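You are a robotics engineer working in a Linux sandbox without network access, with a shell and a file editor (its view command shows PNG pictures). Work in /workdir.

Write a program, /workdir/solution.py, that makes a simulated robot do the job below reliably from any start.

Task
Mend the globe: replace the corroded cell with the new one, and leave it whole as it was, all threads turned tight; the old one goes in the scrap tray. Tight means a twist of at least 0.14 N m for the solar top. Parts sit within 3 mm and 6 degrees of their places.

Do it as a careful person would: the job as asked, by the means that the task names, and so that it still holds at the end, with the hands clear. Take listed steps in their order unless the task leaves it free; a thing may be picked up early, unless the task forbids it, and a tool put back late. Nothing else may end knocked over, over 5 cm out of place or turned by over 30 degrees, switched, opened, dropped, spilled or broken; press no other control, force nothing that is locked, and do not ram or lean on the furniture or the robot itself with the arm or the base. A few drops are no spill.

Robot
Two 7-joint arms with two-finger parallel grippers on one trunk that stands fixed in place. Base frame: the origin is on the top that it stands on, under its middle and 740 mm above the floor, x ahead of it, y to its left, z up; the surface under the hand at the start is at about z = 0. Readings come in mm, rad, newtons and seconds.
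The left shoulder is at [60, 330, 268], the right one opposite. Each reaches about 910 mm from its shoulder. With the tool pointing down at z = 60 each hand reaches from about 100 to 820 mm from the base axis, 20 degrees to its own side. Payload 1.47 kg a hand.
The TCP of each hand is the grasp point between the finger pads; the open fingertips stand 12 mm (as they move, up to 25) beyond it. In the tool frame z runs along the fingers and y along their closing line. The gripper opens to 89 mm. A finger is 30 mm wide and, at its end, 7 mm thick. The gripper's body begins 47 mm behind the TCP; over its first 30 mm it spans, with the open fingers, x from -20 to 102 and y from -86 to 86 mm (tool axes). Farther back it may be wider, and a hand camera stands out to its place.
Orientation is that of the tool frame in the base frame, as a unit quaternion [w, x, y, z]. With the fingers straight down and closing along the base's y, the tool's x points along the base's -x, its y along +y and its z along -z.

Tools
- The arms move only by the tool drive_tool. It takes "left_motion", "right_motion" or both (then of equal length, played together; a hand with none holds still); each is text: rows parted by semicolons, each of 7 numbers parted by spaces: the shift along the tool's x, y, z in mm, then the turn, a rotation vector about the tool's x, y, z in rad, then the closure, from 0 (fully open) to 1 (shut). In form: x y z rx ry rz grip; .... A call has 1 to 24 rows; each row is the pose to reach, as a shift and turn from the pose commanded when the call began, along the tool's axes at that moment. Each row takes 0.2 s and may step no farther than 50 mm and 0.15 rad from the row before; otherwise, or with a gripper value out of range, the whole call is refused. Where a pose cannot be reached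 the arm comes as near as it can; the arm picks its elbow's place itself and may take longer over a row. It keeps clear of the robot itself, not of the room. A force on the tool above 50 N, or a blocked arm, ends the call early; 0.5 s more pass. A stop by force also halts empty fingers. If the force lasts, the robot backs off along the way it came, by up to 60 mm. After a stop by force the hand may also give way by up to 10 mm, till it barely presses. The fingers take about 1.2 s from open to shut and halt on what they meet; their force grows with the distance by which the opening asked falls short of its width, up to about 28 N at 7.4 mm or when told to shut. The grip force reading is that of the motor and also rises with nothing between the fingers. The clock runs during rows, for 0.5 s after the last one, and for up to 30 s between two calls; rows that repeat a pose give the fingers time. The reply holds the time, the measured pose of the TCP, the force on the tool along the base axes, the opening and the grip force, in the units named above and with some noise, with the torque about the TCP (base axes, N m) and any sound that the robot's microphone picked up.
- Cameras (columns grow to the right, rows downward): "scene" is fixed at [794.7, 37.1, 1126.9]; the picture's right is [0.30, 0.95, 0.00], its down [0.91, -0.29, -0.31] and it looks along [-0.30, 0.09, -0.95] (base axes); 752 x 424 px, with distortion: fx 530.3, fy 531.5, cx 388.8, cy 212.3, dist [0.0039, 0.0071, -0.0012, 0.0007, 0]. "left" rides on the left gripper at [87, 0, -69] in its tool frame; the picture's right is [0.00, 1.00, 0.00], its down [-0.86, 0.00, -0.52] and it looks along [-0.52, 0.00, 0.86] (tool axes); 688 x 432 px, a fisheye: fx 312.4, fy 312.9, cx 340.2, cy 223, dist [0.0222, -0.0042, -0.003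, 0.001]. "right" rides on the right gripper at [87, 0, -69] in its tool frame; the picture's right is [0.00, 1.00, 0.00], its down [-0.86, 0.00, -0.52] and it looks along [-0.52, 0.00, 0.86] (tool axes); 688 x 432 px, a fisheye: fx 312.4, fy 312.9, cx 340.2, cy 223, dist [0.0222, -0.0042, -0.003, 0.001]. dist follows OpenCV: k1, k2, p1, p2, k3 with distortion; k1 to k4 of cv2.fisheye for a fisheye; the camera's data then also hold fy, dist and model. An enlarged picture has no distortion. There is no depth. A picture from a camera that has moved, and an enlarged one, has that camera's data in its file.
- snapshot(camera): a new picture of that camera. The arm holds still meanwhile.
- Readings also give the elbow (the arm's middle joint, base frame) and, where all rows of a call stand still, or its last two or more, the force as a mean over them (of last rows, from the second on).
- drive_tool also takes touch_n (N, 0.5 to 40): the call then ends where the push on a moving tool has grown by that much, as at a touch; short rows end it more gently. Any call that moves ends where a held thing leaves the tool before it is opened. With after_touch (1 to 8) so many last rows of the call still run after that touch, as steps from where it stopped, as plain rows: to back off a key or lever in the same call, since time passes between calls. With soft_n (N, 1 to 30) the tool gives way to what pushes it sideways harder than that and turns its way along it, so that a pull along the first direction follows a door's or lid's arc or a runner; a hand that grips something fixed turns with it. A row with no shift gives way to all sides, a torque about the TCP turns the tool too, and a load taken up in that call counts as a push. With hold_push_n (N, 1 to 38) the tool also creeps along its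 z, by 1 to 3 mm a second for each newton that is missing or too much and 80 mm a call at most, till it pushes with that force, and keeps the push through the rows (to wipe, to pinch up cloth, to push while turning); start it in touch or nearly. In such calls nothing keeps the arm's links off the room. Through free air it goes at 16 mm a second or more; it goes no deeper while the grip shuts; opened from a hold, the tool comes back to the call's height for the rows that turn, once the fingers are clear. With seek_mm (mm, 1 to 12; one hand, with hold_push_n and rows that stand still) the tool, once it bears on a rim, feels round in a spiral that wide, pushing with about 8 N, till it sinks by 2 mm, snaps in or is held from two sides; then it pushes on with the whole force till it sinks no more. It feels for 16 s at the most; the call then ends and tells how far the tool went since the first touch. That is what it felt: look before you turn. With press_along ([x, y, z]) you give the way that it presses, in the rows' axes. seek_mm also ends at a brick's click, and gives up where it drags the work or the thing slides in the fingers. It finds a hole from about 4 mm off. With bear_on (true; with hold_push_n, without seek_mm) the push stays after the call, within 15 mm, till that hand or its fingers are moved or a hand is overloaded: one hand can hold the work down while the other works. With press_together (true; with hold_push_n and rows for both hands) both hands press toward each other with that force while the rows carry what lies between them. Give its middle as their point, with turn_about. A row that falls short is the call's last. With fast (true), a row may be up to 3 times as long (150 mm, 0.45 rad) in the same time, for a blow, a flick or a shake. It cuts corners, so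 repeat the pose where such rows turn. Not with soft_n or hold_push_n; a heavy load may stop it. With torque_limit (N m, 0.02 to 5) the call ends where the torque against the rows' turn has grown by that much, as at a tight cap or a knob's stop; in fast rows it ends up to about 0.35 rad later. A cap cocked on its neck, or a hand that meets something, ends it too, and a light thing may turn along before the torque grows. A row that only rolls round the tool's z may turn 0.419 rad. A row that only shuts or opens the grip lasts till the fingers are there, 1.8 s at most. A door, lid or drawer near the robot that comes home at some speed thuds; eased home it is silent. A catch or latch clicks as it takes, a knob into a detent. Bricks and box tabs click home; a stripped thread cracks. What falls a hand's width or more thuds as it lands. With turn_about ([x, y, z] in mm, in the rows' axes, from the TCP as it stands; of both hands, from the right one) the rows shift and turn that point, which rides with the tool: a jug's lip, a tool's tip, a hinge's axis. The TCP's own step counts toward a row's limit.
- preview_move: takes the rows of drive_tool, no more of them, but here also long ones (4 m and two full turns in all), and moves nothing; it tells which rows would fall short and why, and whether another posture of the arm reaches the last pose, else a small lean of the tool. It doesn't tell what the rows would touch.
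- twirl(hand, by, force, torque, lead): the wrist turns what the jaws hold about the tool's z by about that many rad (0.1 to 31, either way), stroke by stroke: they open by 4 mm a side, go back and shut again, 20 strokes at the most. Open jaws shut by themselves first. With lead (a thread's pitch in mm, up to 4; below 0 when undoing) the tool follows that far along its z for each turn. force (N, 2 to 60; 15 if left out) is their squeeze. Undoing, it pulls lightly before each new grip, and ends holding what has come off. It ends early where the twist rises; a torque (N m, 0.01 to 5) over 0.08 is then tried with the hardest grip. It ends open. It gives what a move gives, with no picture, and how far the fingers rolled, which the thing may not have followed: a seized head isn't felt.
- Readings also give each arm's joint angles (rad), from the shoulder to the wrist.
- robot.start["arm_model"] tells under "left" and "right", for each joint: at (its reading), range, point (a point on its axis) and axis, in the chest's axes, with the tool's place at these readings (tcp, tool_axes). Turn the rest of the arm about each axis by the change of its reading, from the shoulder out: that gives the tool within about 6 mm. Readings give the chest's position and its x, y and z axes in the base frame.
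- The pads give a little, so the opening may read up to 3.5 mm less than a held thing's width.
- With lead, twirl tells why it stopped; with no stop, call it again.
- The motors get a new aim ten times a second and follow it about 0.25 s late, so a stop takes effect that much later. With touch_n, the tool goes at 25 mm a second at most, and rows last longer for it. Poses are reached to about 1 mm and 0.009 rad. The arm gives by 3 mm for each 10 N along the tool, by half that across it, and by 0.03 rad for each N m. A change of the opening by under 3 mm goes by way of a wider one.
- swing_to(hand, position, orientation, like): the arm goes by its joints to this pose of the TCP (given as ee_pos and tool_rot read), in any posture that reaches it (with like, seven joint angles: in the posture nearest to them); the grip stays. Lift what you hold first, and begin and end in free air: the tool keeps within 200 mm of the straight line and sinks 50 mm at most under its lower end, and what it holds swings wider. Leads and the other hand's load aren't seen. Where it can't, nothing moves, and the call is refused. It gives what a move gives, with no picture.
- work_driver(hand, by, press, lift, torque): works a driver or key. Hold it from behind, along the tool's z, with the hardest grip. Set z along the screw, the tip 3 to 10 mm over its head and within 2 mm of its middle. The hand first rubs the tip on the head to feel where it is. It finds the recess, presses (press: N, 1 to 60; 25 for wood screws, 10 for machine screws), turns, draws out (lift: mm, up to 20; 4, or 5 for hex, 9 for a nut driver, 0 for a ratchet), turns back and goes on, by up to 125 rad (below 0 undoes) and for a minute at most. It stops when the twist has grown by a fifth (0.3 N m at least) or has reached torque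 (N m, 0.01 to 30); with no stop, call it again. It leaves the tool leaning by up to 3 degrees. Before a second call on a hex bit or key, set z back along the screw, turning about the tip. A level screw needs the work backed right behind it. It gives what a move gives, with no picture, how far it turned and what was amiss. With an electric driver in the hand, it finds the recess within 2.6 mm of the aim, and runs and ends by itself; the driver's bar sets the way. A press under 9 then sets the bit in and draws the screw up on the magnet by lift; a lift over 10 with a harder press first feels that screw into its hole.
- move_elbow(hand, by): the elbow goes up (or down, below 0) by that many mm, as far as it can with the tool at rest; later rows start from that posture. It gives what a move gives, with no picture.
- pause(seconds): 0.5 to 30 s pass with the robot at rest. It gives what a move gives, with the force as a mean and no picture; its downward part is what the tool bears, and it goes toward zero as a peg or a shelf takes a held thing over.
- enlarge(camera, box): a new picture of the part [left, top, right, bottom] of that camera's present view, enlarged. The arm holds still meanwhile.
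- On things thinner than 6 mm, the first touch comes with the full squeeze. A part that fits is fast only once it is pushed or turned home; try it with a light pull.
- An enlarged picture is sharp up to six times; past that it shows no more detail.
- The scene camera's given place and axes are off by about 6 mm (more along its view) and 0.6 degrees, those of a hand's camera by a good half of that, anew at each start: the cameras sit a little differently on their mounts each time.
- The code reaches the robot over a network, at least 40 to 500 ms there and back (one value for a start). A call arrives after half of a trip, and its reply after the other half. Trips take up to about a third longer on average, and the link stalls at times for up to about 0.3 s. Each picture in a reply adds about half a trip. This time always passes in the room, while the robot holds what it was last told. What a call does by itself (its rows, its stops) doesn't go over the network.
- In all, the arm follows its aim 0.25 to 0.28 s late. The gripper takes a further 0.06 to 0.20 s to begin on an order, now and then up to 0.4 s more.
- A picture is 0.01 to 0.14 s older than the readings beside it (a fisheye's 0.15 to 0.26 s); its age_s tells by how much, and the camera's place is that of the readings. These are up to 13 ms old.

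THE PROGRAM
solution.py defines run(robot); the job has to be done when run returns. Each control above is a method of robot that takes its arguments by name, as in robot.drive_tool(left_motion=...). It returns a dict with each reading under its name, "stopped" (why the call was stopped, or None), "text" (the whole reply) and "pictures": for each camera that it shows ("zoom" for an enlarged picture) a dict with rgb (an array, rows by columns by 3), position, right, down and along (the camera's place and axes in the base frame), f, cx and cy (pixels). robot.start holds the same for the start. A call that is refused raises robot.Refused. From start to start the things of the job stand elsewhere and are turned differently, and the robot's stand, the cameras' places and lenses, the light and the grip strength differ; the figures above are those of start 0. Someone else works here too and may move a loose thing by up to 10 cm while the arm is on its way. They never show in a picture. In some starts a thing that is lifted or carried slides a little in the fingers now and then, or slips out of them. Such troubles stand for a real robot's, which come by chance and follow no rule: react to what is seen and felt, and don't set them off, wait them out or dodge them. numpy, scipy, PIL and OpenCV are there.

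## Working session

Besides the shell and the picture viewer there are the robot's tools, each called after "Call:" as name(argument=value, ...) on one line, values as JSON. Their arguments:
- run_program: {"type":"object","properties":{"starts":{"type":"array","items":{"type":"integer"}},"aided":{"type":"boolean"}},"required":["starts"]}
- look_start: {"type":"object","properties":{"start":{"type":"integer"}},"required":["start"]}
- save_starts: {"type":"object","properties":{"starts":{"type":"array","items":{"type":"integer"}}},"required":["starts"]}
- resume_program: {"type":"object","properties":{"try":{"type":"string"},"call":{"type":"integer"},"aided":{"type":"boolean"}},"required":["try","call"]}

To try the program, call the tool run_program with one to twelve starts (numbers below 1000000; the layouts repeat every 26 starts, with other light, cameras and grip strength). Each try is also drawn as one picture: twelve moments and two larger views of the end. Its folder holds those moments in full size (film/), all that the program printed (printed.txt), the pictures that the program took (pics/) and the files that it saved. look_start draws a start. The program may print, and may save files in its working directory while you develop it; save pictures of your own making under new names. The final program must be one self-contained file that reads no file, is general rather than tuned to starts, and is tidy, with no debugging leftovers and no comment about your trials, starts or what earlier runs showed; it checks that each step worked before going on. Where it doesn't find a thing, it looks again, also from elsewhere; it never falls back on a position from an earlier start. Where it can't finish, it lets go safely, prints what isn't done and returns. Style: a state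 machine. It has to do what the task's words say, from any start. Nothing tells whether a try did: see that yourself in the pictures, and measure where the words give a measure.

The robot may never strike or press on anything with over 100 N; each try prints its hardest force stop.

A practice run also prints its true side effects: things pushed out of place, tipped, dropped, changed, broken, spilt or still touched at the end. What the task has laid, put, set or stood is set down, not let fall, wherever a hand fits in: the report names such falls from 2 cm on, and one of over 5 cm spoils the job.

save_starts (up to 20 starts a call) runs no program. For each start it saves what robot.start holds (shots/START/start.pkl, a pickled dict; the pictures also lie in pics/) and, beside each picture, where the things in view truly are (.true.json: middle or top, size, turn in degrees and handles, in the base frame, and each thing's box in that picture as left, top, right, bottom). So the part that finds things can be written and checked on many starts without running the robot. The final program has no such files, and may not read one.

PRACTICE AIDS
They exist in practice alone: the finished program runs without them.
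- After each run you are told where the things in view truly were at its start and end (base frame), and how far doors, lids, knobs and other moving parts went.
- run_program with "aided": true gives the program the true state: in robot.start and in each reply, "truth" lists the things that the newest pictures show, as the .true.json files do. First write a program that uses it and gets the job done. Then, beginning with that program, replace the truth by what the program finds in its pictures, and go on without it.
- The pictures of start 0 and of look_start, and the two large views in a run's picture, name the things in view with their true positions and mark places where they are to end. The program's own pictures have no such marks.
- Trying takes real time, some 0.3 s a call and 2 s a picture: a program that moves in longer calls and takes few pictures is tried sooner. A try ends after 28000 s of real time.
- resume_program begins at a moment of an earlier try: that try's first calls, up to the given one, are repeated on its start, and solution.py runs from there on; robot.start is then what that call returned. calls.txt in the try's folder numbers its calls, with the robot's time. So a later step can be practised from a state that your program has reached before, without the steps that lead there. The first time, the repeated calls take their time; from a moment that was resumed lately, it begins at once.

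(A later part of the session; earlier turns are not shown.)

```bash
cd /workdir; sed -n 400,760p src/c_job.py; cat src/z_dev.py; cat w/x_stage.py; cat w/build.sh w/s.sh
```

```text
    def pass_on_unless_reaching(self, point):
        """If the hand can't bring its load to a point, leave the load for the other one."""
        if self.bench.strain(self.hand, point) > STRAIN_LIMIT:
            self.set_down(self.bench.free_spot(self.hands))
            raise Trouble(f"the {self.hand.hold.part.name} is left for the other hand")

    # ------------------------------------------------------------------------ looking

    def further_views(self):
        """Lists of new views: at first none, then from one place over the table after another."""
        yield []
        for (radius, azimuth, twist), hand in product(((430, 0.7, 0), (480, 0.1, 0), (260, 1.2, -1.2)), self.hands):
            for other in self.hands:
                if other is not hand:
                    self.park(other)
            hand.release()
            self.travel(Posture(radius, hand.side * azimuth, 370, hand.side * twist, 0), hand)
            yield [hand.look(), self.link.look("scene")]

    def locate_globe(self, view):
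        """Measure the globe's axis anew in a view from near by, and return the sighting."""
        bench, doubt = self.bench, 0.3 if self.hand.calibrated else 5
        axis, misfit, sighting = fit_globe(view, bench.globe, doubt)
        if misfit > 1.5:
            elsewhere = find_globe(bench, [view])
            if elsewhere is not None:
                axis, misfit, sighting = fit_globe(view, elsewhere, doubt)
        if misfit > 2.5:
            raise Astray("the globe is not where it was")
        bench.globe = axis
        return sighting

    def view_globe(self, twist=None):
        """Look down at the globe's neck, past whatever the hand holds."""
        hand, bench = self.hand, self.bench
        if twist is None:
            twist = bench.best_twist(hand, at_height(bench.globe, 165), WIDE_OPEN, "globe")
        for _ in range(3):
            before = bench.globe
            goal = hand.posture_at(self.at_neck() - 30 * level(hand.posture_at(before, 0).azimuth + twist), twist)
            if norm((hand.position - before)[:2]) < 40 and hand.position[2] > 210:
                hand.move(goal)
            else:
                self.travel(goal)
            view = hand.look()
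            self.locate_globe(view)
            if norm(bench.globe - before) < 12:
                return view
        raise Astray("the globe does not stay in its place")

    def view_tray(self):
        """Look down at the scrap tray, and return the middle of its floor."""
        bench = self.bench
        for _ in range(3):
            before = at_height(bench.boxes[TRAY], TRAY.floor)
            self.travel(self.vantage(before + 170 * UP, bench.best_twist(self.hand, before + 60 * UP, 45)))
            pose = find_box(bench, TRAY, [self.hand.look()])
            if pose is None:
                break
            bench.boxes[TRAY] = pose
            if norm(pose[:2] - before[:2]) < 20:
                return at_height(pose, TRAY.floor)
        raise Astray("the scrap tray is not where it was")

    def calibrate(self):
        """Find how the hand's camera sits on its mount, from views of the globe from all sides."""
        hand, bench = self.hand, self.bench
        sightings = []
        for share, height, ahead, aside in ((0.5, 320, -20, 0), (0.95, 250, -25, 35), (0.7, 245, 0, -45),
                                            (0.3, 245, -45, 0), (0.05, 250, -25, 0)):
            twist = np.interp(share, (0, 1), self.twist_range())
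            axes = hand.pose_of(hand.posture_at(bench.globe, twist))[1]
            goal = self.vantage(at_height(bench.globe, height) + axes @ [ahead, aside, 0], twist)
            if bench.strain(hand, hand.pose_of(goal)[0]) < STRAIN_LIMIT:
                self.travel(goal)
                with suppress(Astray):
                    sightings.append(self.locate_globe(hand.look()))
        if len(sightings) < 3:
            raise Astray("the globe does not show from near by")
        hand.mount = fit_mount(sightings, bench.globe)
        hand.calibrated = True
        views = [view for view, _ in sightings]
        bench.views += views
        self.note_boxes(views)

    def note_boxes(self, views):
        for box in (TRAY, BOARD):
            pose = find_box(self.bench, box, views)
            if pose is not None:
                self.bench.boxes[box] = pose

    def note_part(self, part, views):
        """Remember where most of these views show a loose part, or that none does."""
        places = [place for view in views for place, _ in spot_part(self.bench, part, view)
                  if all(norm((place - wrong)[:2]) > 40 for wrong in self.searched[part])]
        self.bench.parts.pop(part, None)
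        if places:
            near = self.link.fallen.get(part, self.bench.globe)
            place = max(places, key=lambda one: (norm(one - places) < 40).sum() - norm(one - near) / 500)
            self.bench.parts[part] = Lie(at_height(place, part.length / 2), UP)

    def examine(self, part, place):
        """Look at a loose part from two sides until it is seen at rest; return how it lies, or None."""
        hand, bench = self.hand, self.bench
        hand.release()
        for _ in range(5):
            twist = bench.best_twist(hand, at_height(place, part.grasp), 2 * part.radius + FINGER_ROOM, part)
            sightings = []
            for rise, turn in ((115, -math.copysign(0.8, twist)), (55, 0)):
                self.travel(self.vantage(at_height(place, part.grasp + rise), twist + turn))
                view = hand.look()
                before = place
                found = [one for one in spot_part(bench, part, view) if norm(one[0] - before) < 160]
                if not found:
                    return None
                place, outline = min(found, key=lambda one: norm(one[0] - before))
                bench.parts[part] = Lie(at_height(place, part.length / 2), UP)
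                if norm((place - before)[:2]) > 20:
                    break
                sightings.append((view, outline))
            else:
                lie = fit_lie(part, sightings, place, 1.8 if hand.calibrated else 4.5)
                if lie:
                    bench.parts[part] = lie if part is OLD_CELL else self.tell_ends(part, lie, view)
                    return bench.parts[part]
        return None

    def tell_ends(self, part, lie, view):
        """The lie of a part with its axis made to point to its upper end; one that has not fallen is upright."""
        if not lie.axis[2]:
            self.link.fallen[part] = lie.middle
            options = []
            for axis in (lie.axis, -lie.axis):
                point = lie.middle + (part.length / 2 + 20) * axis + (part.radius + 45) * UP
                goal = self.vantage(point, self.hand.twist_for(bearing(axis), point))
                if abs(goal.twist) < TWIST_LIMIT:
                    options.append((goal.height / 20 + abs(goal.twist), goal, axis))
            _, goal, axis = min(options)
            self.travel(goal)
            lie, view = lie._replace(axis=axis), self.hand.look()
        return lie._replace(axis=-lie.axis) if part in self.link.fallen and shows_underside(part, view, lie) else lie

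    def find(self, part, destination):
        """Look for a loose part, first where it was last seen; end with a hand over it."""
        further = self.further_views()
        while True:
            if part in self.bench.parts:
                place = self.bench.parts[part].middle
                self.take_hand(at_height(place, part.grasp), destination)
                self.searched[part].append(self.bench.parts.pop(part).middle)
                lie = self.examine(part, place)
                if lie:
                    self.searched[part].clear()
                    return lie
            views = next(further, None)
            if views is None:
                self.searched[part].clear()
                raise Trouble(f"the {part.name} is nowhere to be seen")
            self.note_part(part, views or [self.hand.look(), self.link.look("scene")])

    # ------------------------------------------------------------------------ handling parts

    def close_on(self, hold, point, pitch=0.0):
        """Move along the fingers to a point and grip the part there."""
        hand = self.hand
        hand.hold = hold
        hand.release(hold.width + FINGER_ROOM)
        back = hand.retreat
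        depth = (hand.position - point) @ back
        hand.settle(point + depth * back, pitch=pitch)
        if hand.shift((1 - depth) * back, 5, touch_n=6)["stopped"]:
            short = (hand.position - point) @ back
            if short > 8:
                raise Trouble(f"the hand met something on its way down to the {hold.part.name}")
            point = point + (short + 2) * back
        hand.settle(point, pitch=pitch)
        hand.grip()

    def lift(self):
        part = self.hand.hold.part
        self.hand.loaded, self.attempts = True, 0
        self.crown = None if self.crown is part else self.crown
        self.scrapped = self.scrapped and part is not OLD_CELL
        self.bench.parts.pop(part, None)
        self.hand.shift(55 * self.hand.retreat, 8)

    def let_go(self):
        self.hand.ease()
        self.hand.release(self.hand.hold.width + FINGER_ROOM)
        self.hand.shift(60 * UP, 15)

    def fetch(self, part, destination):
        """Pick up a loose part as it is needed at the destination, with a hand that can bring it there."""
        for _ in range(5):
            lie = self.find(part, destination)
            if part is OLD_CELL:
                self.scrapped = self.bench.in_tray(lie.middle)
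            self.pick_up(part, lie)
            if not self.hand.hold.pitch and (lie.axis[2] > 0 or part is OLD_CELL):
                return self.pass_on_unless_reaching(destination)
            self.set_aside()
        raise Trouble(f"the {part.name} can't be stood upright in the open")

    def pick_up(self, part, lie):
        """Pick up a part: from straight above if it stands upright and clear of the globe, else as best it can be.

        After an attempt that fails, the next best grasp is taken.
        """
        hand, bench, hold = self.hand, self.bench, upright_hold(part)
        foot = lie.middle - part.length / 2 * UP
        way = [hand.posture_at(foot + (part.grasp + rise) * UP, hand.posture.twist) for rise in (0, 25, 50)]
        room = min(bench.globe_gap(hand.outline(posture, hold.width + FINGER_ROOM)).min() for posture in way)
        failed, self.attempts = self.attempts, self.attempts + 1
        if lie.axis[2] <= 0 or room < 0 or failed > 2:
            grasps = sorted(bench.awkward_grasps(hand, part, lie), key=lambda grasp: -grasp[0])
            if grasps:
                _, hold, way = grasps[failed % len(grasps)]
                self.travel(way[-1])
            elif lie.axis[2] <= 0:
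                raise Trouble(f"the hand has no room to take the {part.name} where it lies")
        self.close_on(hold, hand.pose_of(way[0])[0], way[0].pitch)
        self.lift()

    def set_down(self, place):
        """Set the held part on a place, by touch."""
        hand = self.hand
        part, width, hang, pitch, twists = hand.hold
        twist = self.bench.best_twist(hand, place + hang * UP, width + FINGER_ROOM, None, pitch, twists)
        self.travel(hand.posture_at(place + (hang + 40) * UP, twist, pitch))
        if not hand.lower(75, 3):
            raise Trouble(f"there is nothing to set the {part.name} on")
        self.let_go()
        self.bench.parts[part] = Lie(place + part.length / 2 * UP, UP)

    def set_aside(self):
        self.set_down(self.bench.free_spot([self.hand], self.hand.hold.pitch))

    def take_from_globe(self, part, twist=None):
        self.hand.settle(at_height(self.bench.globe, 222), twist)
        self.close_on(upright_hold(part), at_height(self.bench.globe, part.seat + part.grasp))

    def insert(self, rest, twist=None):
        """Lower the held part onto the globe until its foot is at the height where it comes to rest.

        If a rim holds it up on the way, push a little harder, and then feel round for the way in.
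        """
        hand, part = self.hand, self.hand.hold.part
        slide = fit_slide(hand, part, self.view_globe(twist))
        point = at_height(self.bench.globe, rest + part.grasp + slide)
        rim = 10 if part is TOP else 45

        def left():
            return hand.position[2] - point[2]

        hand.settle(point + 55 * UP)
        hand.settle(point + 45 * UP)
        if not hand.lower(57, 3, step=2.5):
            raise Trouble(f"the {part.name} met nothing on the globe")
        if 3 < left() < rim:
            hand.lower(left() + 5, 6, step=2)
        if 3 < left() < rim:
            hand.drive([np.zeros(6)] * 4, hold_push_n=6, seek_mm=4)
            hand.ease()
            hand.lower(max(left(), 0) + 5, 3, step=2)
        if left() > 10:
            raise Trouble(f"the {part.name} does not go into its place")

    def press_until_click(self):
        """Press on the cap with the shut fingertips, harder if need be, and draw back."""
        hand = self.hand
        hand.release(0.0)
        hand.settle(at_height(self.bench.globe, CAP.seat + CAP.length + FINGERTIPS + 20))
        hand.lower(25, 3)
        for force in (18, 26):
            if self.link.catch != "snap":
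                hand.lower(14, force, step=1)
        hand.shift(40 * UP, 10)

    # ------------------------------------------------------------------------ the thread

    def twist_range(self):
        """The widest range of twist in which the hand turns freely on the solar top."""
        hand, runs = self.hand, [[]]
        grasp = at_height(self.bench.globe, TOP.seat + TOP.grasp)
        for twist in TWISTS:
            if self.bench.room(hand, [hand.posture_at(grasp, twist)], WIDE_OPEN, "globe") > 12:
                runs[-1].append(twist)
            else:
                runs.append([])
        widest = max(runs, key=len)
        if len(widest) < 12:
            raise Trouble("there is no room to turn the solar top")
        return widest[0], widest[-1]

    def regrip_top(self, twist):
        hand = self.hand
        hand.ease()
        height = np.clip(hand.position[2] - TOP.grasp, TOP.seat, THREAD_START) + TOP.grasp
        hand.release(hand.hold.width + FINGER_ROOM)
        while abs(hand.posture.twist - twist) > 0.05:
            hand.roll(np.clip(hand.posture.twist - twist, -2.8, 2.8), 0.4)
        self.locate_globe(hand.look())
        hand.settle(at_height(self.bench.globe, height))
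        hand.grip()

    def comes_free(self):
        """Pull lightly on the part in the fingers, and lift it if it follows."""
        hand = self.hand
        hand.ease()
        for _ in range(6):
            hand.shift(1.5 * UP)
            if hand.force()[2] < -3.5:
                return False
        self.lift()
        return True

    def screw_down(self):
        """Turn the top in the fingers home; tell whether it is tight at the end of its thread.

        Once it resists, it is turned in small steps, with a push that keeps the globe from turning along.
        """
        hand = self.hand
        low, high = self.twist_range()
        turn, small_steps, hard_steps = 0.0, 0, 0
        while turn < 22:
            held_well = TOP.seat - 2 < hand.position[2] - TOP.grasp < THREAD_START + 8
            if not held_well or hand.posture.twist < low + (0.1 if small_steps else 0.8):
                self.regrip_top(high)
            before = hand.posture.twist
            if small_steps:
                hand.roll(0.06, 0.02, hold_push_n=9)
                torque = hand.torque()
                small_steps = 4 if torque > 0.09 else small_steps - 1
                hard_steps += torque > 0.17
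                if torque > TIGHT or hard_steps > 5:
                    return turn > FREE_TURN
            else:
                angle = min(before - low - 0.5, 2.8)
                step, limit = (0.28, 0.15) if turn + angle < FREE_TURN else (0.12, 0.08)
                if hand.roll(angle, step, hold_push_n=5, torque_limit=limit) or hand.torque() > 0.08:
                    small_steps = 4
            turn += max(before - hand.posture.twist, 0.05)
        return False


def run(robot):
    Job(robot).run()


# ======================= development footer
import pickle as _pk, time as _tm, traceback as _tb
np.set_printoptions(precision=2, suppress=True, linewidth=200)
_LOG = open('log.txt', 'w', buffering=1); _print = print; _T = {}; _J = []
def log(*a): _print(*a, file=_LOG)
def print(*a): _print(*a); log('PRINT', *a)
def _tr(n):
    t = _T.get(n); return None if t is None else np.array(t.get('centre', t.get('top')), float)
_call = Link.call
def _c(self, tool, **a):
    r = _call(self, tool, **a)
    for t in r.get('truth') or []: _T[t['name']] = t
    x = [l for l in r['text'].split('\n') if not l.startswith(('left_', 'right_', 'time', 'chest', 'left joints', 'right joints', 'head pan')) and 'as much as was asked' not in l and l and l != 'taken' and 'an f, cx' not in l]
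    if x or tool not in ('drive_tool', 'snapshot', 'pause'): log('    >', r.get('time'), tool, str(x)[:260])
    if tool == 'snapshot':
        c = a['camera']; h = [h for h in _J[0].hands if h.name == c]
        with open('looks.pkl', 'ab') as f: _pk.dump(dict(cam=c, time=self.readings['time'], pic={k: v for k, v in r['pictures'][c].items() if k != 'rgb'}, truth=r.get('truth'), T=_T, mount=h[0].mount if h else np.zeros(6), load=h[0].hold.part.name if h and h[0].loaded else None, who=[f.name for f in _tb.extract_stack() if f.filename == _tb.extract_stack()[-1].filename and f.name[0] != '_'], now={k: v for k, v in self.readings.items() if k not in ('pictures', 'truth', 'arm_model')}), f)
    return r
Link.call = _c
def _st(h): return f"t={h.link.readings['time']} {h.name[0]} p={h.position.round(1)} b={h.posture.twist:.2f} F={h.reading('force')} Mz={h.reading('torque')[2]} w={h.reading('grip_width')} ez={h.reading('elbow')[2]:.0f}"
def _wrapm(cls, n, post=None):
    f = getattr(cls, n)
    def _g(self, *a, **k):
        r = f(self, *a, **k); h = self if cls is Hand else self.hand
        log(f'[{n}]', *[x.name if hasattr(x, 'name') else (x.part.name, *np.round(x[1:4], 2).tolist()) if isinstance(x, Hold) else x for x in a], '->', r, _st(h) if h else '', post(self, a, r) if post else ''); return r
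    setattr(cls, n, _g)
def _err(n, p):
    t = _tr(n); return '' if t is None or p is None else f'ERR {n} {np.array(p) - t[:len(p)]}'
_wrapm(Job, 'survey', lambda s, a, r: f"{_err('globe lantern', s.bench.globe[:2])} leaf={s.bench.leaflet} boxes={ {b.name: p for b, p in s.bench.boxes.items()} } parts={ {b.name: p.middle for b, p in s.bench.parts.items()} }")
_wrapm(Job, 'inspect', lambda s, a, r: f"{_err('globe lantern', s.bench.globe[:2])} g={s.bench.globe[:2]} crown={s.crown and s.crown.name}")
_wrapm(Job, 'calibrate', lambda s, a, r: f"{_err('scrap tray', s.bench.boxes[TRAY][:2])} mount={s.hand.mount[:3]} {np.degrees(s.hand.mount[3:])}")
_wrapm(Job, 'examine', lambda s, a, r: f"{_err(a[0].name, r and r.middle)} {r and (r.middle, r.axis)} tilt={_T.get(a[0].name, {}).get('tilt')}")
for _n in ('close_on', 'insert', 'set_down', 'regrip_top', 'comes_free', 'screw_down', 'recover', 'view_tray', 'press_until_click'): _wrapm(Job, _n)
_us = Hand.unwind_shoulder
def _unwind(self):
    j = self.reading('joint angles'); _us(self)
    if abs(j[0] - self.reading('joint angles')[0]) > 0.01: log('   UNWOUND', j, self.reading('joint angles'), self.position)
Hand.unwind_shoulder = _unwind
_gr = Hand.grip
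def _grip(self):
    try: _gr(self)
    except Trouble: log('   GRIP', self.hold[1:4], _st(self)); raise
Hand.grip = _grip
for _n in ('lower', 'torque', 'roll'): _wrapm(Hand, _n)
_pu = Job.pick_up
def _pick_up(self, part, lie):
    hand = self.hand; foot = lie.middle - part.length / 2 * UP
    way = [hand.posture_at(foot + (part.grasp + rise) * UP, hand.posture.twist) for rise in (0, 25, 50)]
    log('   ROOM', part.name, round(self.bench.room(hand, way, 2 * part.radius + FINGER_ROOM, part), 1), 'globe', round(min(self.bench.globe_gap(hand.outline(p, 2 * part.radius + FINGER_ROOM)).min() for p in way), 1)); return _pu(self, part, lie)
Job.pick_up = _pick_up
_fh = fit_slide
def fit_slide(hand, part, view):
    r = _fh(hand, part, view); t = _tr(part.name)
    log('   held', part.name, round(r, 1), '' if t is None else f"true {hand.axes.T @ (t - part.length / 2 * UP - hand.position) - [0, 0, part.grasp]} tilt {_T[part.name]['tilt']}"); return r
_fg = fit_globe
def fit_globe(*a):
    r = _fg(*a)
    if r[1] > 1: log('   globe misfit', r[0], round(r[1], 2), np.isfinite(r[2][1]).sum())
    return r
def run(robot):
    job = Job(robot); _J.append(job)
    for t in robot.start.get('truth') or []: _T[t['name']] = t
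    try: job.run()
    except Exception: log(_tb.format_exc()); raise
    log('END', job.link.readings['time'], 'cpu', _tm.process_time())

# ======================= practice only: put a part beside the globe, on its head or side, and forget it
_S = dict(flip=False, done=False)
_te = Job.tell_ends
def _tell(self, part, lie, view):
    r = _te(self, part, lie, view)
    return r._replace(axis=-r.axis) if _S['flip'] else r
Job.tell_ends = _tell
def _stage(self, part, how, rng):
    b = self.bench; self.link.fallen[part] = b.globe; _S['flip'] = True
    if how == 'head': self.fetch(part, self.at_neck())
    else:
        self.pick_up(part, self.find(part, self.at_neck())); self.set_aside()
        lie = self.find(part, self.at_neck())
        _, hold, way = max([g for g in b.awkward_grasps(self.hand, part, lie) if not g[1].pitch], key=lambda g: g[0])
        self.travel(way[-1]); self.close_on(hold._replace(twists=TWISTS), self.hand.pose_of(way[0])[0]); self.lift()
    _S['flip'] = False; h = self.hand; opts = []
    for a in rng.permutation(np.arange(0, 6.28, 0.15)):
        p = b.globe + {TOP: 104, CAP: 97, NEW_CELL: 97}[part] * level(a); tw = rng.uniform(-2, 2)
        room = b.room(h, [h.posture_at(p + (h.hold.hang + r) * UP, tw) for r in (45, 70)], h.hold.width + FINGER_ROOM)
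        if b.strain(h, p + 30 * UP) < 5 and b.gap(p + 10 * UP, 'globe') > 45: opts.append((min(room, 0), -len(opts), tw, p))
    _, _, tw, p = max(opts); h.hold = h.hold._replace(twists=[tw]); self.set_down(p); b.parts.pop(part); self.link.fallen[part] = b.globe
    log('STAGED', part.name, how, p, round(max(opts)[0], 1))
_insp = Job.inspect
def _inspect(self):
    r = _insp(self); part, how = _S['what']
    if not _S['done'] and part in self.bench.parts and r == {TOP: 'pull_off_cap', CAP: 'scrap_old_cell', NEW_CELL: 'put_in_new_cell'}[part]:
        _S['done'] = True; _stage(self, part, how, _S['rng']); return 'inspect'
    return r
Job.inspect = _inspect
_run0 = run
def run(robot):
    _S['rng'] = rng = np.random.default_rng(int(abs(sum(robot.start['left_ee_pos']) + sum(robot.start['right_ee_pos'])) * 10))
    _S['what'] = _WHAT[rng.integers(len(_WHAT))]; log('PLAN', _S['what'][0].name, _S['what'][1]); _run0(robot)
_WHAT = [(TOP, 'side'), (TOP, 'side'), (CAP, 'side'), (NEW_CELL, 'side'), (CAP, 'head')]
cd /workdir; if [ "$1" = final ]; then cat src/a_vision.py src/b_motion.py src/c_job.py > solution.py; else cat src/a_vision.py src/b_motion.py src/c_job.py src/z_dev.py $2 > solution.py; fi; python -m py_compile solution.py && wc -l solution.py
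# short log view
cd /workdir; grep -v -e '^\[lower\]' -e '^\[torque\]' -e '^\[roll\]' -e regrip_top -e move_elbow -e "pause \[\]" -e 'torque grew' $1/log.txt | sed 's/ ez=[0-9]*//; s/Mz=[-0-9.]* //; s/array//g; s/Lie(.*) t=/t=/' | cut -c1-${2:-200}
```

```bash
cd /workdir; ls runs/043_start79; sh w/s.sh runs/043_start79 220 | head -120
```

```text
calls.txt
film.png
log.txt
looks.pkl
printed.txt
solution.py
PLAN new cell side
[survey] -> inspect  ERR globe lantern [47.64  8.92] leaf=[413.2  462.8    1.03] boxes={'scrap tray': ([133.23, -64.51,   1.08]), 'cell board': ([470.37, 237.78,   2.13])} parts={'new cell': ([366.63, 202.71,  25.  ])}
[calibrate] -> None t=42.9 r p=[219.5  78.5 243.6] b=0.88 F=[0.4 0.3 0.4] w=88.9 ERR scrap tray [-1.26 -1.52] mount=[ 0.62 -1.85 -5.75] [-0.28  0.14 -0.1 ]
[inspect] -> take_off_top t=47.0 r p=[270.4  71.4 251.6] b=0.85 F=[ 0.8 -0.3 -0.9] w=88.9 ERR globe lantern [-0.27  0.53] g=[255.73 100.53] crown=solar top
[close_on] ('solar top', 58.0, 28.0, 0.0) [255.73 100.53 162.  ] -> None t=67.5 r p=[255.4 101.  162.2] b=-2.19 F=[0.5 0.1 0.6] w=57.7 
[comes_free] -> True t=130.5 r p=[257.  101.4 231.1] b=2.20 F=[-0.5  0.3 -0.3] w=57.9 
[set_down] [440.  10.   0.] -> None t=143.8 r p=[441.4   9.8  89. ] b=1.35 F=[-1.1  0.   0.8] w=82.8 
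[calibrate] -> None t=179.8 l p=[283.  108.4 250.6] b=-1.98 F=[-0.2 -0.3  0.1] w=88.8 ERR scrap tray [-1.56 -1.11] mount=[ 1.66 -0.04 -1.4 ] [ 0.06 -0.2  -0.21]
[inspect] -> pull_off_cap t=185.7 l p=[239.3 119.9 249.6] b=0.00 F=[ 0.2 -0.6 -0.9] w=88.8 ERR globe lantern [0.13 0.59] g=[257.13 100.59] crown=contact cap
[close_on] ('contact cap', 34.0, 27.0, 0.0) [257.13 100.59 171.  ] -> None t=203.3 l p=[257.4  99.9 171.2] b=0.01 F=[-0.2 -2.7  0.6] w=33.5 
    > 205.9 drive_tool ['heard: pop']
[set_down] [610. 370.   0.] -> None t=223.0 l p=[608.7 369.7  87.3] b=-0.00 F=[-0.5  0.4 -0.2] w=58.6 
[inspect] -> scrap_old_cell t=229.6 l p=[240.1 124.5 249.3] b=-0.01 F=[0.6 0.6 0.2] w=58.6 ERR globe lantern [-0.01  0.71] g=[256.99 100.71] crown=corroded cell
[close_on] ('corroded cell', 18.0, 57.0, 0.0) [256.16 101.2  171.  ] -> None t=255.6 r p=[257.1 101.1 170.7] b=0.84 F=[-1.2  0.  -0.1] w=17.9 
[view_tray] -> [142.22 -62.76   4.  ] t=263.4 r p=[143.3 -63.8 173. ] b=0.62 F=[ 0.1  0.2 -0.6] w=17.9 
[set_down] [142.22 -62.76   4.  ] -> None t=274.0 r p=[140.1 -63.3 121.9] b=0.61 F=[0.  0.1 0.4] w=42.8 
[inspect] -> put_in_new_cell t=285.9 l p=[235.8 124.3 251.4] b=0.00 F=[-0.4 -0.5 -0.3] w=58.6 ERR globe lantern [0.09 0.58] g=[257.09 100.58] crown=None
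[examine] new cell [366.63 202.71  25.  ] -> t=296.0 l p=[354.7 219.9 112.9] b=0.85 F=[ 0.1 -0.1 -0.3] w=89.0 ERR new cell [-0.92  0.32  0.  ] (([357.08, 215.32,  25.  ]), ([-0., -0., -1.])) tilt=0
   ROOM new cell 32.8 globe 32.8
[close_on] ('new cell', 18.0, 27.0, 1.1) [366.08 230.91  31.  ] -0.47 -> None t=311.0 l p=[366.2 231.6  31.6] b=1.36 F=[1.  0.6 0.3] w=18.0 
[set_down] [ 390. -110.    0.] -> None t=327.2 l p=[ 390.9 -110.4   87.8] b=1.50 F=[-0.1 -0.1  0.1] w=42.4 
[examine] new cell [ 390. -110.   25.] -> t=344.4 l p=[429.2 -78.   62.7] b=1.42 F=[ 0.3 -1.3 -0.1] w=88.8 ERR new cell [83.04 42.87  0.  ] (([ 393.04, -105.13,    9.  ]), ([-0.83, -0.55, -0.  ])) tilt=90
   GRIP (18.0, 31.0, 0.0) t=355.3 l p=[ 392.7 -105.    31.1] b=1.51 F=[-0.4  1.3 -0.5] w=0.0
PRINT inspect: the fingers missed the new cell
[recover] -> None t=359.8 l p=[ 392.6 -105.4   91.7] b=1.51 F=[-0.5  0.2  0. ] w=24.8 
[survey] -> inspect t=379.1 l p=[387.2  53.4 369.1] b=-0.00 F=[-0.6 -0.6  0. ] w=88.5 ERR globe lantern [42.59  6.42] leaf=[413.2  462.8    1.03] boxes={'scrap tray': ([139.11, -63.48,   1.05]), 'cell board': ([470.83, 2
[inspect] -> put_in_new_cell t=389.4 l p=[238.8 123.8 250.6] b=-0.00 F=[-0.9 -0.1 -0.6] w=88.5 ERR globe lantern [0.05 0.66] g=[257.05 100.66] crown=None
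[examine] new cell [ 346.57 -142.01   25.  ] -> t=411.3 l p=[ 356.9 -136.3   61.6] b=1.15 F=[ 0.1 -0.4 -0.4] w=88.5 ERR new cell [-0.31  2.56  0.  ] (([ 309.69, -145.44,    9.  ]), ([0.99, 0.15, 0.  ])) tilt=90
   ROOM new cell 81.1 globe 108.1
[close_on] ('new cell', 18.0, 35.34, 1.1) [ 319.91 -143.86   31.  ] -0.47 -> None t=425.5 l p=[ 320.1 -143.9   31.2] b=1.23 F=[ 0.9 -0.5  0.2] w=18.3 
[set_down] [560.  60.   0.] -> None t=443.4 l p=[559.2  63.4  95.2] b=-1.21 F=[ 0.5 -0.1 -0.5] w=42.6 
[examine] new cell [560.  60.  25.] -> t=454.5 l p=[556.8  43.2 112.1] b=-0.00 F=[-0.3  0.2  0.1] w=88.3 ERR new cell [-0.96  0.98  0.  ] (([556.04,  40.98,  25.  ]), ([0., 0., 1.])) tilt=180
   ROOM new cell 49.0 globe 127.7
[close_on] ('new cell', 18.0, 57.0, 0.0) [556.04  40.98  57.  ] 0.0 -> None t=467.3 l p=[556.8  42.1  56.7] b=0.00 F=[ 0.4 -0.7  0.4] w=17.9 
   held new cell 0 true [ 1.47 -0.32  1.1 ] tilt 180
[insert] 114.0 -> None t=487.2 l p=[256.6 100.6 172.2] b=0.00 F=[-0.7 -0.6  0.5] w=17.3 
[inspect] -> press_on_cap t=494.2 l p=[237.3 123.3 249.8] b=0.00 F=[ 0.5 -0.2 -0.2] w=42.6 ERR globe lantern [-0.05  0.39] g=[256.95 100.39] crown=new cell
[examine] contact cap [610. 370.  13.] -> t=506.9 l p=[608.4 370.9  80.9] b=0.01 F=[-0.3  0.1 -1. ] w=88.4 ERR contact cap [-0.48  0.26  0.  ] (([608.52, 370.26,  13.  ]), ([-0., -0., -1.])) tilt=0
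   ROOM contact cap 85.7 globe 217.7
[close_on] ('contact cap', 34.0, 27.0, 1.1) [613.52 361.6   31.  ] -0.47 -> None t=525.8 l p=[612.8 361.1  30.8] b=-1.10 F=[-0.4 -0.2  0.1] w=34.0 
[set_down] [590. 510.   0.] -> None t=547.0 l p=[589.  510.6  87.8] b=1.20 F=[ 0.6 -0.4  0.2] w=59.2 
[examine] contact cap [590. 510.  13.] -> t=562.7 l p=[589.2 561.6  80. ] b=1.12 F=[ 0.   0.5 -0.1] w=88.9 ERR contact cap [-0.58  1.    0.  ] (([587.42, 528.  ,  17.  ]), ([0.04, 1.  , 0.  ])) tilt=90
   ROOM contact cap 60.5 globe 265.2
[close_on] ('contact cap', 34.0, 27.0, 1.1) [588.01 541.99  31.  ] -0.47 -> None t=579.0 l p=[588.1 542.3  30.9] b=1.14 F=[-0.1  0.7 -0.3] w=33.6 
[set_down] [ 390. -120.    0.] -> None t=598.0 l p=[ 388.4 -119.2   87.7] b=1.20 F=[-0.7 -0.1 -0.2] w=58.5 
[examine] contact cap [ 390. -120.   13.] -> t=609.4 l p=[ 401.  -113.3   81.3] b=1.11 F=[0.3 0.6 0.1] w=88.8 ERR contact cap [-0.52  0.69  0.  ] (([ 401.48, -115.31,   13.  ]), ([0., 0., 1.])) tilt=179
   ROOM contact cap 31.6 globe 106.3
[close_on] ('contact cap', 34.0, 27.0, 0.0) [ 401.48 -115.31   27.  ] 0.0 -> None t=622.3 l p=[ 402.6 -115.7   26.7] b=1.10 F=[ 0.1  0.  -0.4] w=34.2 
   held contact cap 0 true [-0.75 -0.11 -0.9 ] tilt 179
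    > 657.1 drive_tool ['the left tool went since the first touch: [-1.0, 0.1, -0.2]']
PRINT press_on_cap: the contact cap does not go into its place
[comes_free] -> True t=678.0 l p=[253.5 101.2 255.4] b=0.98 F=[-0.1  0.6 -0.3] w=34.2 
    > 682.2 drive_tool ['heard: thud', 'stopped in row 15 (left hand): the held thing left the tool; the commanded pose is now the measured one']
PRINT while clearing the hand: the contact cap slipped out of the hand
[recover] -> None t=686.8 l p=[570.1  88.5 201.1] b=0.85 F=[-0.8 -0.5  0.7] w=24.5 
[inspect] -> press_on_cap t=691.8 l p=[226.8 104.1 249.3] b=0.74 F=[-0.1 -0.9  1. ] w=24.5 ERR globe lantern [0.18 0.78] g=[257.18 100.78] crown=new cell
[examine] contact cap [601.56  94.54  13.  ] -> t=704.2 l p=[587.1  99.5  82.6] b=0.49 F=[-0.1  0.8  0.5] w=88.7 ERR contact cap [-1.92  1.12  0.  ] (([586.08, 100.12,  13.  ]), ([-0., -0., -1.])) tilt=0
   ROOM contact cap 66.0 globe 137.7
[close_on] ('contact cap', 34.0, 27.0, 1.1) [586.08  90.12  31.  ] -0.47 -> None t=721.9 l p=[585.8  90.3  30.7] b=-1.14 F=[0.4 0.3 0. ] w=33.7 
[set_down] [590. 510.   0.] -> None t=742.1 l p=[589.6 509.8  86.9] b=1.20 F=[ 0.  -0.4  0.4] w=58.8 
[examine] contact cap [590. 510.  13.] -> t=757.5 l p=[588.4 560.5  78.6] b=1.13 F=[0.1 0.6 0.8] w=89.0 ERR contact cap [0.14 0.56 0.  ] (([587.14, 528.56,  17.  ]), ([0.03, 1.  , 0.  ])) tilt=88
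   ROOM contact cap 60.1 globe 265.0
[close_on] ('contact cap', 34.0, 27.0, 1.1) [587.6  542.55  31.  ] -0.47 -> None t=769.8 l p=[587.5 542.8  31.2] b=1.15 F=[0.8 0.5 0.1] w=33.9 
[set_down] [ 390. -120.    0.] -> None t=788.3 l p=[ 388.5 -119.3   86.9] b=1.20 F=[-1.4 -0.2  0.8] w=59.3 
[examine] contact cap [ 390. -120.   13.] -> t=801.3 l p=[ 402.9 -115.8   81.4] b=-0.00 F=[-0.5  0.8  0.3] w=89.0 ERR contact cap [-0.31  1.18  0.  ] (([ 402.69, -115.82,   13.  ]), ([0., 0., 1.])) tilt=178
   ROOM contact cap 37.9 globe 106.0
[close_on] ('contact cap', 34.0, 27.0, 0.0) [ 402.69 -115.82   27.  ] 0.0 -> None t=809.4 l p=[ 403.  -116.1   27. ] b=-0.00 F=[0.6 0.8 0.5] w=33.6 
   held contact cap 0 true [ 0.9  -0.08  0.4 ] tilt 180
    > 843.3 drive_tool ['the left tool went since the first touch: [-0.4, 0.7, -0.1]']
PRINT press_on_cap: the contact cap does not go into its place
[comes_free] -> True t=864.2 l p=[257.  102.1 256.3] b=-0.00 F=[-0.3  0.  -0.1] w=33.6 
[set_down] [570.  90.   0.] -> None t=877.5 l p=[570.1  88.5  87.5] b=-0.00 F=[-0.2 -0.3 -0.6] w=58.8 
[recover] -> None t=877.5 l p=[570.1  88.5  87.5] b=-0.00 F=[-0.2 -0.3 -0.6] w=58.8 
[inspect] -> press_on_cap t=883.2 l p=[237.  120.5 248.1] b=0.01 F=[-0.3 -0.4  0.1] w=58.8 ERR globe lantern [0.18 0.62] g=[257.18 100.62] crown=new cell
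[examine] contact cap [570.  90.  13.] -> t=894.4 l p=[569.6  89.3  80.9] b=-0.00 F=[0.2 0.8 0. ] w=88.9 ERR contact cap [-0.29  1.14  0.  ] (([569.71,  89.14,  13.  ]), ([0., 0., 1.])) tilt=179
   ROOM contact cap 55.3 globe 133.9
[close_on] ('contact cap', 34.0, 27.0, 0.0) [569.71  89.14  27.  ] 0.0 -> None t=906.1 l p=[570.6  89.2  28. ] b=0.00 F=[ 0.6 -0.1  0.7] w=33.3 
   held contact cap 0 true [-0.57 -0.06  1.7 ] tilt 180
    > 940.4 drive_tool ['the left tool went since the first touch: [-0.4, -0.6, 0.0]']
PRINT press_on_cap: the contact cap does not go into its place
[comes_free] -> True t=961.3 l p=[256.1 100.2 256.7] b=-0.00 F=[-0.3 -0.2 -0.4] w=33.2 
[set_down] [360. -80.   0.] -> None t=973.2 l p=[359.9 -79.5  88.7] b=-0.61 F=[-0.2 -1.  -1. ] w=58.3 
[recover] -> None t=973.2 l p=[359.9 -79.5  88.7] b=-0.61 F=[-0.2 -1.  -1. ] w=58.3 
[inspect] -> press_on_cap t=978.0 l p=[240.1 123.3 250.2] b=-0.12 F=[-0.2  0.7 -0.5] w=58.3 ERR globe lantern [-0.01  0.4 ] g=[256.99 100.4 ] crown=new cell
[examine] contact cap [360. -80.  13.] -> t=988.3 l p=[358.8 -76.8  81.9] b=-0.61 F=[ 0.7 -0.1 -0.2] w=88.7 ERR contact cap [0.29 0.58 0.  ] (([360.29, -78.42,  13.  ]), ([0., 0., 1.])) tilt=180
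   ROOM contact cap 38.3 globe 75.5
[close_on] ('contact cap', 34.0, 27.0, 0.0) [360.29 -78.42  27.  ] 0.0 -> None t=1001.4 l p=[360.4 -78.   26.8] b=-0.61 F=[0.7 0.5 0.4] w=33.7 
PRINT press_on_cap: the contact cap slipped out of the hand
    > 1004.2 drive_tool ['stopped in row 2 (left hand): the held thing left the tool; the commanded pose is now the measured one']
[recover] -> None t=1007.6 l p=[360.  -78.6 142.6] b=-0.61 F=[ 0.5 -0.5  0.5] w=25.0 
[inspect] -> press_on_cap t=1011.8 l p=[235.7 122.2 251.4] b=0.01 F=[-0.6  0.6  0.1] w=25.0 ERR globe lantern [-0.21  0.4 ] g=[256.79 100.4 ] crown=new cell
[examine] contact cap [ 365.93 -121.3    13.  ] -> t=1029.0 l p=[ 346.5 -114.3   81.6] b=-0.12 F=[0.4 0.2 0. ] w=88.6 ERR contact cap [-0.41  0.51  0.  ] (([ 346.59, -113.49,   13.  ]), ([0., 0., 1.])) tilt=180
   ROOM contact cap 54.3 globe 86.3
[close_on] ('contact cap', 34.0, 27.0, 0.0) [ 346.59 -113.49   27.  ] 0.0 -> None t=1041.0 l p=[ 346.8 -113.6   27.2] b=-0.12 F=[0.  0.  1.2] w=33.9 
   held contact cap 0 true [ 1.14  0.55 -0.4 ] tilt 180
    > 1075.8 drive_tool ['the left tool went since the first touch: [-0.6, 1.1, 0.1]']
PRINT press_on_cap: the contact cap does not go into its place
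[comes_free] -> True t=1096.9 l p=[256.2 101.6 255.7] b=0.01 F=[ 0.3  0.  -0.4] w=33.3 
[set_down] [ 390. -120.    0.] -> None t=1109.3 l p=[ 390.6 -119.9   86.5] b=0.00 F=[-0.2 -0.3  0.5] w=58.4 
[recover] -> None t=1109.3 l p=[ 390.6 -119.9   86.5] b=0.00 F=[-0.2 -0.3  0.5] w=58.4 
[inspect] -> press_on_cap t=1114.4 l p=[238.6 124.7 250.3] b=-0.01 F=[ 0.2 -0.6 -0.2] w=58.4 ERR globe lantern [-0.09  0.35] g=[256.91 100.35] crown=new cell
[examine] contact cap [ 390. -120.   13.] -> t=1125.3 l p=[ 393.7 -121.2   83.4] b=-0.01 F=[ 0.1  0.6 -0.6] w=88.4 ERR contact cap [0.18 1.22 0.  ] (([ 391.18, -120.78,   13.  ]), ([0., 0., 1.])) tilt=180
   ROOM contact cap 44.0 globe 106.1
[close_on] ('contact cap', 34.0, 27.0, 0.0) [ 391.18 -120.78   27.  ] 0.0 -> None t=1136.3 l p=[ 392.1 -120.9   26.8] b=-0.01 F=[ 0.8 -0.2  1.1] w=33.0 
   held contact cap 0 true [ 0.39 -0.18 -0.2 ] tilt 180
    > 1168.2 drive_tool ['the left tool went since the first touch: [-0.7, 0.5, 0.0]']
PRINT press_on_cap: the contact cap does not go into its place
[comes_free] -> True t=1189.0 l p=[255.7 101.8 256. ] b=-0.01 F=[ 0.9 -0.4  0.1] w=33.0 
[set_down] [570.  90.   0.] -> None t=1201.9 l p=[571.6  90.6  86.3] b=-0.00 F=[-0.6  0.1 -0.5] w=58.3 
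[recover] -> None t=1201.9 l p=[571.6  90.6  86.3] b=-0.00 F=[-0.6  0.1 -0.5] w=58.3 
[inspect] -> press_on_cap t=1207.4 l p=[236.9 125.1 251.5] b=-0.00 F=[-0.2  0.6  0.3] w=58.3 ERR globe lantern [0.17 0.46] g=[257.17 100.46] crown=new cell
PRINT Not finished: the new cell is not in place under its cap; the solar top is not screwed tight
END 1207.4 cpu 82.234543719
```

```bash
cd /workdir; grep -H -e UNWOUND -e GRIP -e swing_to runs/04[0-3]*/log.txt | cut -c1-260
```

```text
runs/043_start76/log.txt:    > 502.3 swing_to []
runs/043_start76/log.txt:   UNWOUND [ 2.37 -0.27 -2.29  2.37  0.83  0.69 -2.14] [ 0.15 -0.2  -0.16  2.05  0.69  1.31 -1.7 ] [ 488.4 -192.2  351. ]
runs/043_start76/log.txt:   GRIP (18.0, 35.34, 1.1007963267948966) t=541.0 r p=[ 487.7 -187.9   31.1] b=-1.93 F=[-0.5 -0.4 -0.6] Mz=0.0 w=0.0 ez=532
runs/043_start77/log.txt:    > 574.2 swing_to []
runs/043_start77/log.txt:   UNWOUND [ 2.45 -0.49 -2.29  2.37  1.02  0.9  -2.52] [ 0.35 -0.21 -0.25  2.21  1.06  1.45 -2.  ] [419.  -89.  351.3]
runs/043_start77/log.txt:    > 597.6 swing_to []
runs/043_start77/log.txt:   UNWOUND [-1.35 -0.32  1.97  2.34  0.45  0.72  1.5 ] [ 0.44 -0.14  0.16  1.85  0.03  1.43  1.81] [416.4 -76.9 349. ]
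runs/043_start79/log.txt:   GRIP (18.0, 31.0, 0.0) t=355.3 l p=[ 392.7 -105.    31.1] b=1.51 F=[-0.4  1.3 -0.5] Mz=0.0 w=0.0 ez=491
runs/043_start81/log.txt:    > 268.4 swing_to []
runs/043_start81/log.txt:   UNWOUND [ 2.34 -0.29 -2.4   2.52  1.11  1.04 -2.63] [ 0.12 -0.36 -0.21  2.34  1.    1.5  -2.01] [ 400.2 -159.1  349.4]
runs/043_start88/log.txt:    > 9.3 swing_to []
runs/043_start88/log.txt:   UNWOUND [ 1.51 -0.94 -0.94  2.04 -0.72  1.73 -2.44] [ 0.6  -0.41 -0.47  2.04 -0.18  1.47 -2.96] [ 433.6 -330.1  350.5]
```

```bash
cd /workdir; sh w/s.sh runs/043_start78 200 | sed -n '/STAGED/,$p' | head -40; echo ------; sh w/s.sh runs/043_start76 200 | sed -n '/STAGED/,$p' | head -24
```

```text
STAGED solar top side [403.44  75.82   0.  ] 0
[inspect] -> pull_off_cap t=259.6 r p=[289.3  80.2 249.2] b=-0.00 F=[ 0.4  0.2 -1. ] w=82.8 ERR globe lantern [-0.4  -0.42] g=[303.6  104.58] crown=contact cap
[close_on] ('contact cap', 34.0, 27.0, 0.0) [303.6  104.58 171.  ] -> None t=274.0 r p=[303.2 105.  170.8] b=-0.00 F=[-1.5  1.5  1.1] w=33.5 
    > 276.6 drive_tool ['heard: pop']
[set_down] [ 410. -110.    0.] -> None t=292.6 r p=[ 409.4 -110.4   86.7] b=-0.00 F=[ 0.2 -0.4 -0.2] w=58.7 
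[inspect] -> scrap_old_cell t=297.6 r p=[289.1  78.7 248.3] b=0.01 F=[-0.4 -0.6 -0.1] w=58.7 ERR globe lantern [-0.21 -0.44] g=[303.79 104.56] crown=corroded cell
[close_on] ('corroded cell', 18.0, 57.0, 0.0) [303.67 104.53 171.  ] -> None t=313.9 r p=[303.8 104.1 171.7] b=-0.00 F=[-0.5 -1.   0.3] w=17.6 
[view_tray] -> [211.57 -87.21   4.  ] t=320.4 r p=[211.1 -91.2 173.1] b=0.01 F=[-0.4  0.  -0.6] w=17.6 
[set_down] [211.57 -87.21   4.  ] -> None t=330.7 r p=[211.1 -86.7 121.5] b=-0.00 F=[ 0.2 -0.4 -0.1] w=42.9 
[inspect] -> put_in_new_cell t=336.4 r p=[289.7  78.3 249.9] b=-0.01 F=[1.2 0.1 0.1] w=42.9 ERR globe lantern [-0.39 -0.18] g=[303.61 104.82] crown=None
[calibrate] -> None t=369.5 l p=[328.6 112.5 249.9] b=-1.97 F=[0.1 0.5 0.5] w=89.0 ERR scrap tray [-3.4  -4.21] mount=[1.94 1.07 0.39] [ 0.05 -0.04 -0.18]
[examine] new cell [593.35 192.62  25.  ] -> t=382.0 l p=[598.8 195.8 113.1] b=-0.00 F=[ 0.7  0.5 -0.2] w=89.0 ERR new cell [-0.73  0.16  0.  ] (([599.27, 191.16,  25.  ]), ([0., 0., 1.])) tilt=0
   ROOM new cell 109.5 globe 153.3
[close_on] ('new cell', 18.0, 57.0, 0.0) [599.27 191.16  57.  ] 0.0 -> None t=393.1 l p=[599.5 191.1  57.8] b=-0.00 F=[ 0.   0.3 -0.4] w=18.0 
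   held new cell 3.2 true [1.88 0.36 2.51] tilt 1
[insert] 114.0 -> None t=413.4 l p=[303.2 104.9 173.1] b=-0.00 F=[ 0.  -0.8  0.7] w=17.6 
[inspect] -> press_on_cap t=420.5 l p=[282.1 126.  248.7] b=-0.01 F=[ 0.  -0.7 -1. ] w=43.1 ERR globe lantern [-0.8   0.23] g=[303.2  105.23] crown=new cell
[examine] contact cap [ 410. -110.   13.] -> t=431.9 l p=[ 410.1 -108.7   81.6] b=-0.00 F=[0.5 0.2 0.2] w=88.6 ERR contact cap [-1.42  2.14  0.  ] (([ 409.58, -107.86,   13.  ]), ([0., 0., 1.])) tilt=
   ROOM contact cap 85.4 globe 91.9
[close_on] ('contact cap', 34.0, 27.0, 0.0) [ 409.58 -107.86   27.  ] 0.0 -> None t=442.7 l p=[ 409.6 -107.6   27. ] b=-0.00 F=[0.7 0.1 0.6] w=34.2 
   held contact cap 2.7 true [ 2.02 -0.28 -0.2 ] tilt 0
[insert] 145.0 -> None t=461.3 l p=[302.5 106.5 172.1] b=-0.00 F=[-2.5  1.9  1.5] w=33.4 
    > 474.1 drive_tool ['heard: snap']
[press_until_click] -> None t=475.4 l p=[303.1 105.8 234.3] b=-0.00 F=[-0.3 -0.1  0.5] w=0.1 
[inspect] -> put_on_top t=477.6 l p=[281.4 125.1 250.3] b=-0.00 F=[ 0.4 -0.2 -0.3] w=0.1 ERR globe lantern [-0.77  0.44] g=[303.23 105.44] crown=contact cap
[examine] solar top [397.33  69.33  22.  ] -> t=496.6 l p=[430.9 105.  102.4] b=1.22 F=[ 0.7 -0.6 -0.6] w=88.2 ERR solar top [-7.47  5.57  0.  ] (([397.53,  78.57,  29.  ]), ([-0.78, -0.62, -0.  ])) t
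   ROOM solar top -26.3 globe -26.3
PRINT put_on_top: the hand met something on its way down to the solar top
[recover] -> None t=513.8 l p=[431.   60.3 107.2] b=0.13 F=[ 0.1  0.1 -0.3] w=70.8 
[inspect] -> put_on_top t=518.0 l p=[280.9 122.6 250.3] b=0.11 F=[ 0.5 -1.1 -0.3] w=70.8 ERR globe lantern [-0.69  0.27] g=[303.31 105.27] crown=contact cap
    > 519.5 drive_tool ['heard: thud']
[examine] solar top [397.53  78.57  29.  ] -> None t=523.7 l p=[397.4  78.3 162.6] b=-0.55 F=[-1.2  0.2 -0.1] w=88.6  None tilt=90
[examine] solar top [96.19 36.89 22.  ] -> None t=532.6 l p=[ 95.1  38.4 143.9] b=0.79 F=[ 0.2 -0.4  0.4] w=88.6  None tilt=90
PRINT put_on_top: the solar top is nowhere to be seen
[recover] -> None t=602.8 l p=[324.8 425.5 379.9] b=-1.00 F=[ 0.5 -0.7  0.8] w=88.6 
[inspect] -> put_on_top t=613.6 l p=[280.8 126.  249.1] b=0.01 F=[ 0.6 -0.1  0.1] w=88.6 ERR globe lantern [-0.73  0.22] g=[303.27 105.22] crown=contact cap
PRINT put_on_top: the solar top is nowhere to be seen
[recover] -> None t=683.1 l p=[323.  426.5 378.5] b=-1.00 F=[ 0.6  0.5 -0.6] w=88.6 
[inspect] -> put_on_top t=695.1 l p=[283.3 127.7 251.4] b=-0.12 F=[ 0.1 -0.5 -0.4] w=88.6 ERR globe lantern [-0.53  0.14] g=[303.47 105.14] crown=contact cap
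PRINT put_on_top: the solar top is nowhere to be seen
------
STAGED new cell side [413.38  78.85   0.  ] 0
[inspect] -> put_in_new_cell t=408.6 r p=[498.3 -12.4 249.4] b=1.35 F=[-0.2  0.2  0.4] w=42.6 ERR globe lantern [0.3  0.38] g=[486.3   16.38] crown=None
[examine] new cell [409.77  82.5   25.  ] -> t=450.3 r p=[382.1 111.6  63.7] b=1.38 F=[ 0.6 -0.5 -0.1] w=88.7 ERR new cell [ 1.1  -1.25  0.  ] (([414.1 ,  78.75,   9.  ]), ([ 0.68, -0.73,  0.  ])) til
   ROOM new cell -0.8 globe -0.8
[close_on] ('new cell', 18.0, 31.0, 0.7) [403.61  90.03  31.  ] 0.7 -> None t=471.9 r p=[403.1  89.8  31.1] b=-1.71 F=[-0.3  0.  -0.1] w=17.8 
[set_down] [ 490. -190.    0.] -> None t=493.5 r p=[ 489.4 -189.7   91.5] b=1.20 F=[-0.3  0.5  0. ] w=43.0 
    > 502.3 swing_to []
   UNWOUND [ 2.37 -0.27 -2.29  2.37  0.83  0.69 -2.14] [ 0.15 -0.2  -0.16  2.05  0.69  1.31 -1.7 ] [ 488.4 -192.2  351. ]
[examine] new cell [ 490. -190.   25.] -> t=523.1 r p=[ 486.4 -222.5   62.3] b=-1.86 F=[ 0.9  0.  -0.2] w=88.5 ERR new cell [79.49 11.36  0.  ] (([ 488.49, -177.64,    9.  ]), ([-0.05, -1.  , -0.  ]))
   ROOM new cell 74.5 globe 74.5
   GRIP (18.0, 35.34, 1.1007963267948966) t=541.0 r p=[ 487.7 -187.9   31.1] b=-1.93 F=[-0.5 -0.4 -0.6] w=0.0
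PRINT put_in_new_cell: the fingers missed the new cell
[recover] -> None t=546.1 r p=[ 486.  -214.7   85.2] b=-1.87 F=[-0.6 -0.4 -0.2] w=24.9 
[inspect] -> put_in_new_cell t=555.1 r p=[461.    0.  249.3] b=-0.12 F=[-0.7 -0.6  0.1] w=24.9 ERR globe lantern [0.26 0.25] g=[486.26  16.25] crown=None
[examine] new cell [ 488.49 -177.64    9.  ] -> t=575.6 r p=[ 448.8 -180.    63.2] b=-0.16 F=[-0.3 -0.6  0. ] w=88.9 ERR new cell [-4.36 -0.28  0.  ] (([ 404.64, -189.28,    9.  ]), ([ 0.98,  0.2 , -0
   ROOM new cell 35.0 globe 86.0
[close_on] ('new cell', 18.0, 31.0, 0.0) [ 404.64 -189.28   31.  ] 0.0 -> None t=594.3 r p=[ 404.9 -189.7   31.2] b=-0.18 F=[-0.3  0.2  0.2] w=17.7 
[set_down] [ 540. -210.    0.] -> None t=609.9 r p=[ 540.9 -209.4   91.6] b=-1.20 F=[ 0.1 -0.7 -0.7] w=42.9 
[examine] new cell [ 540. -210.   25.] -> t=627.2 r p=[ 564.4 -248.9   62.3] b=-1.12 F=[-0.5 -0.7  0. ] w=88.3 ERR new cell [-3.99  1.62  0.  ] (([ 540.01, -211.38,    9.  ]), ([ 0.58, -0.82, -0.  ]))
   ROOM new cell 110.1 globe 113.5
[close_on] ('new cell', 18.0, 35.34, 1.1) [ 545.95 -219.83   31.  ] -0.47 -> None t=646.3 r p=[ 545.7 -219.1   31.1] b=-1.19 F=[-0.6  0.1  0.6] w=17.4 
[set_down] [ 570. -170.    0.] -> None t=666.8 r p=[ 569.6 -170.5   91.5] b=1.20 F=[0.1 0.7 0.6] w=42.7 
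[examine] new cell [ 570. -170.   25.] -> t=684.3 r p=[ 568.3 -147.3  111. ] b=0.12 F=[0.6 0.2 0.2] w=88.8 ERR new cell [-0.8  -0.15  0.  ] (([ 570.2 , -148.15,   25.  ]), ([0., 0., 1.])) tilt=0
   ROOM new cell 49.5 globe 49.5
```

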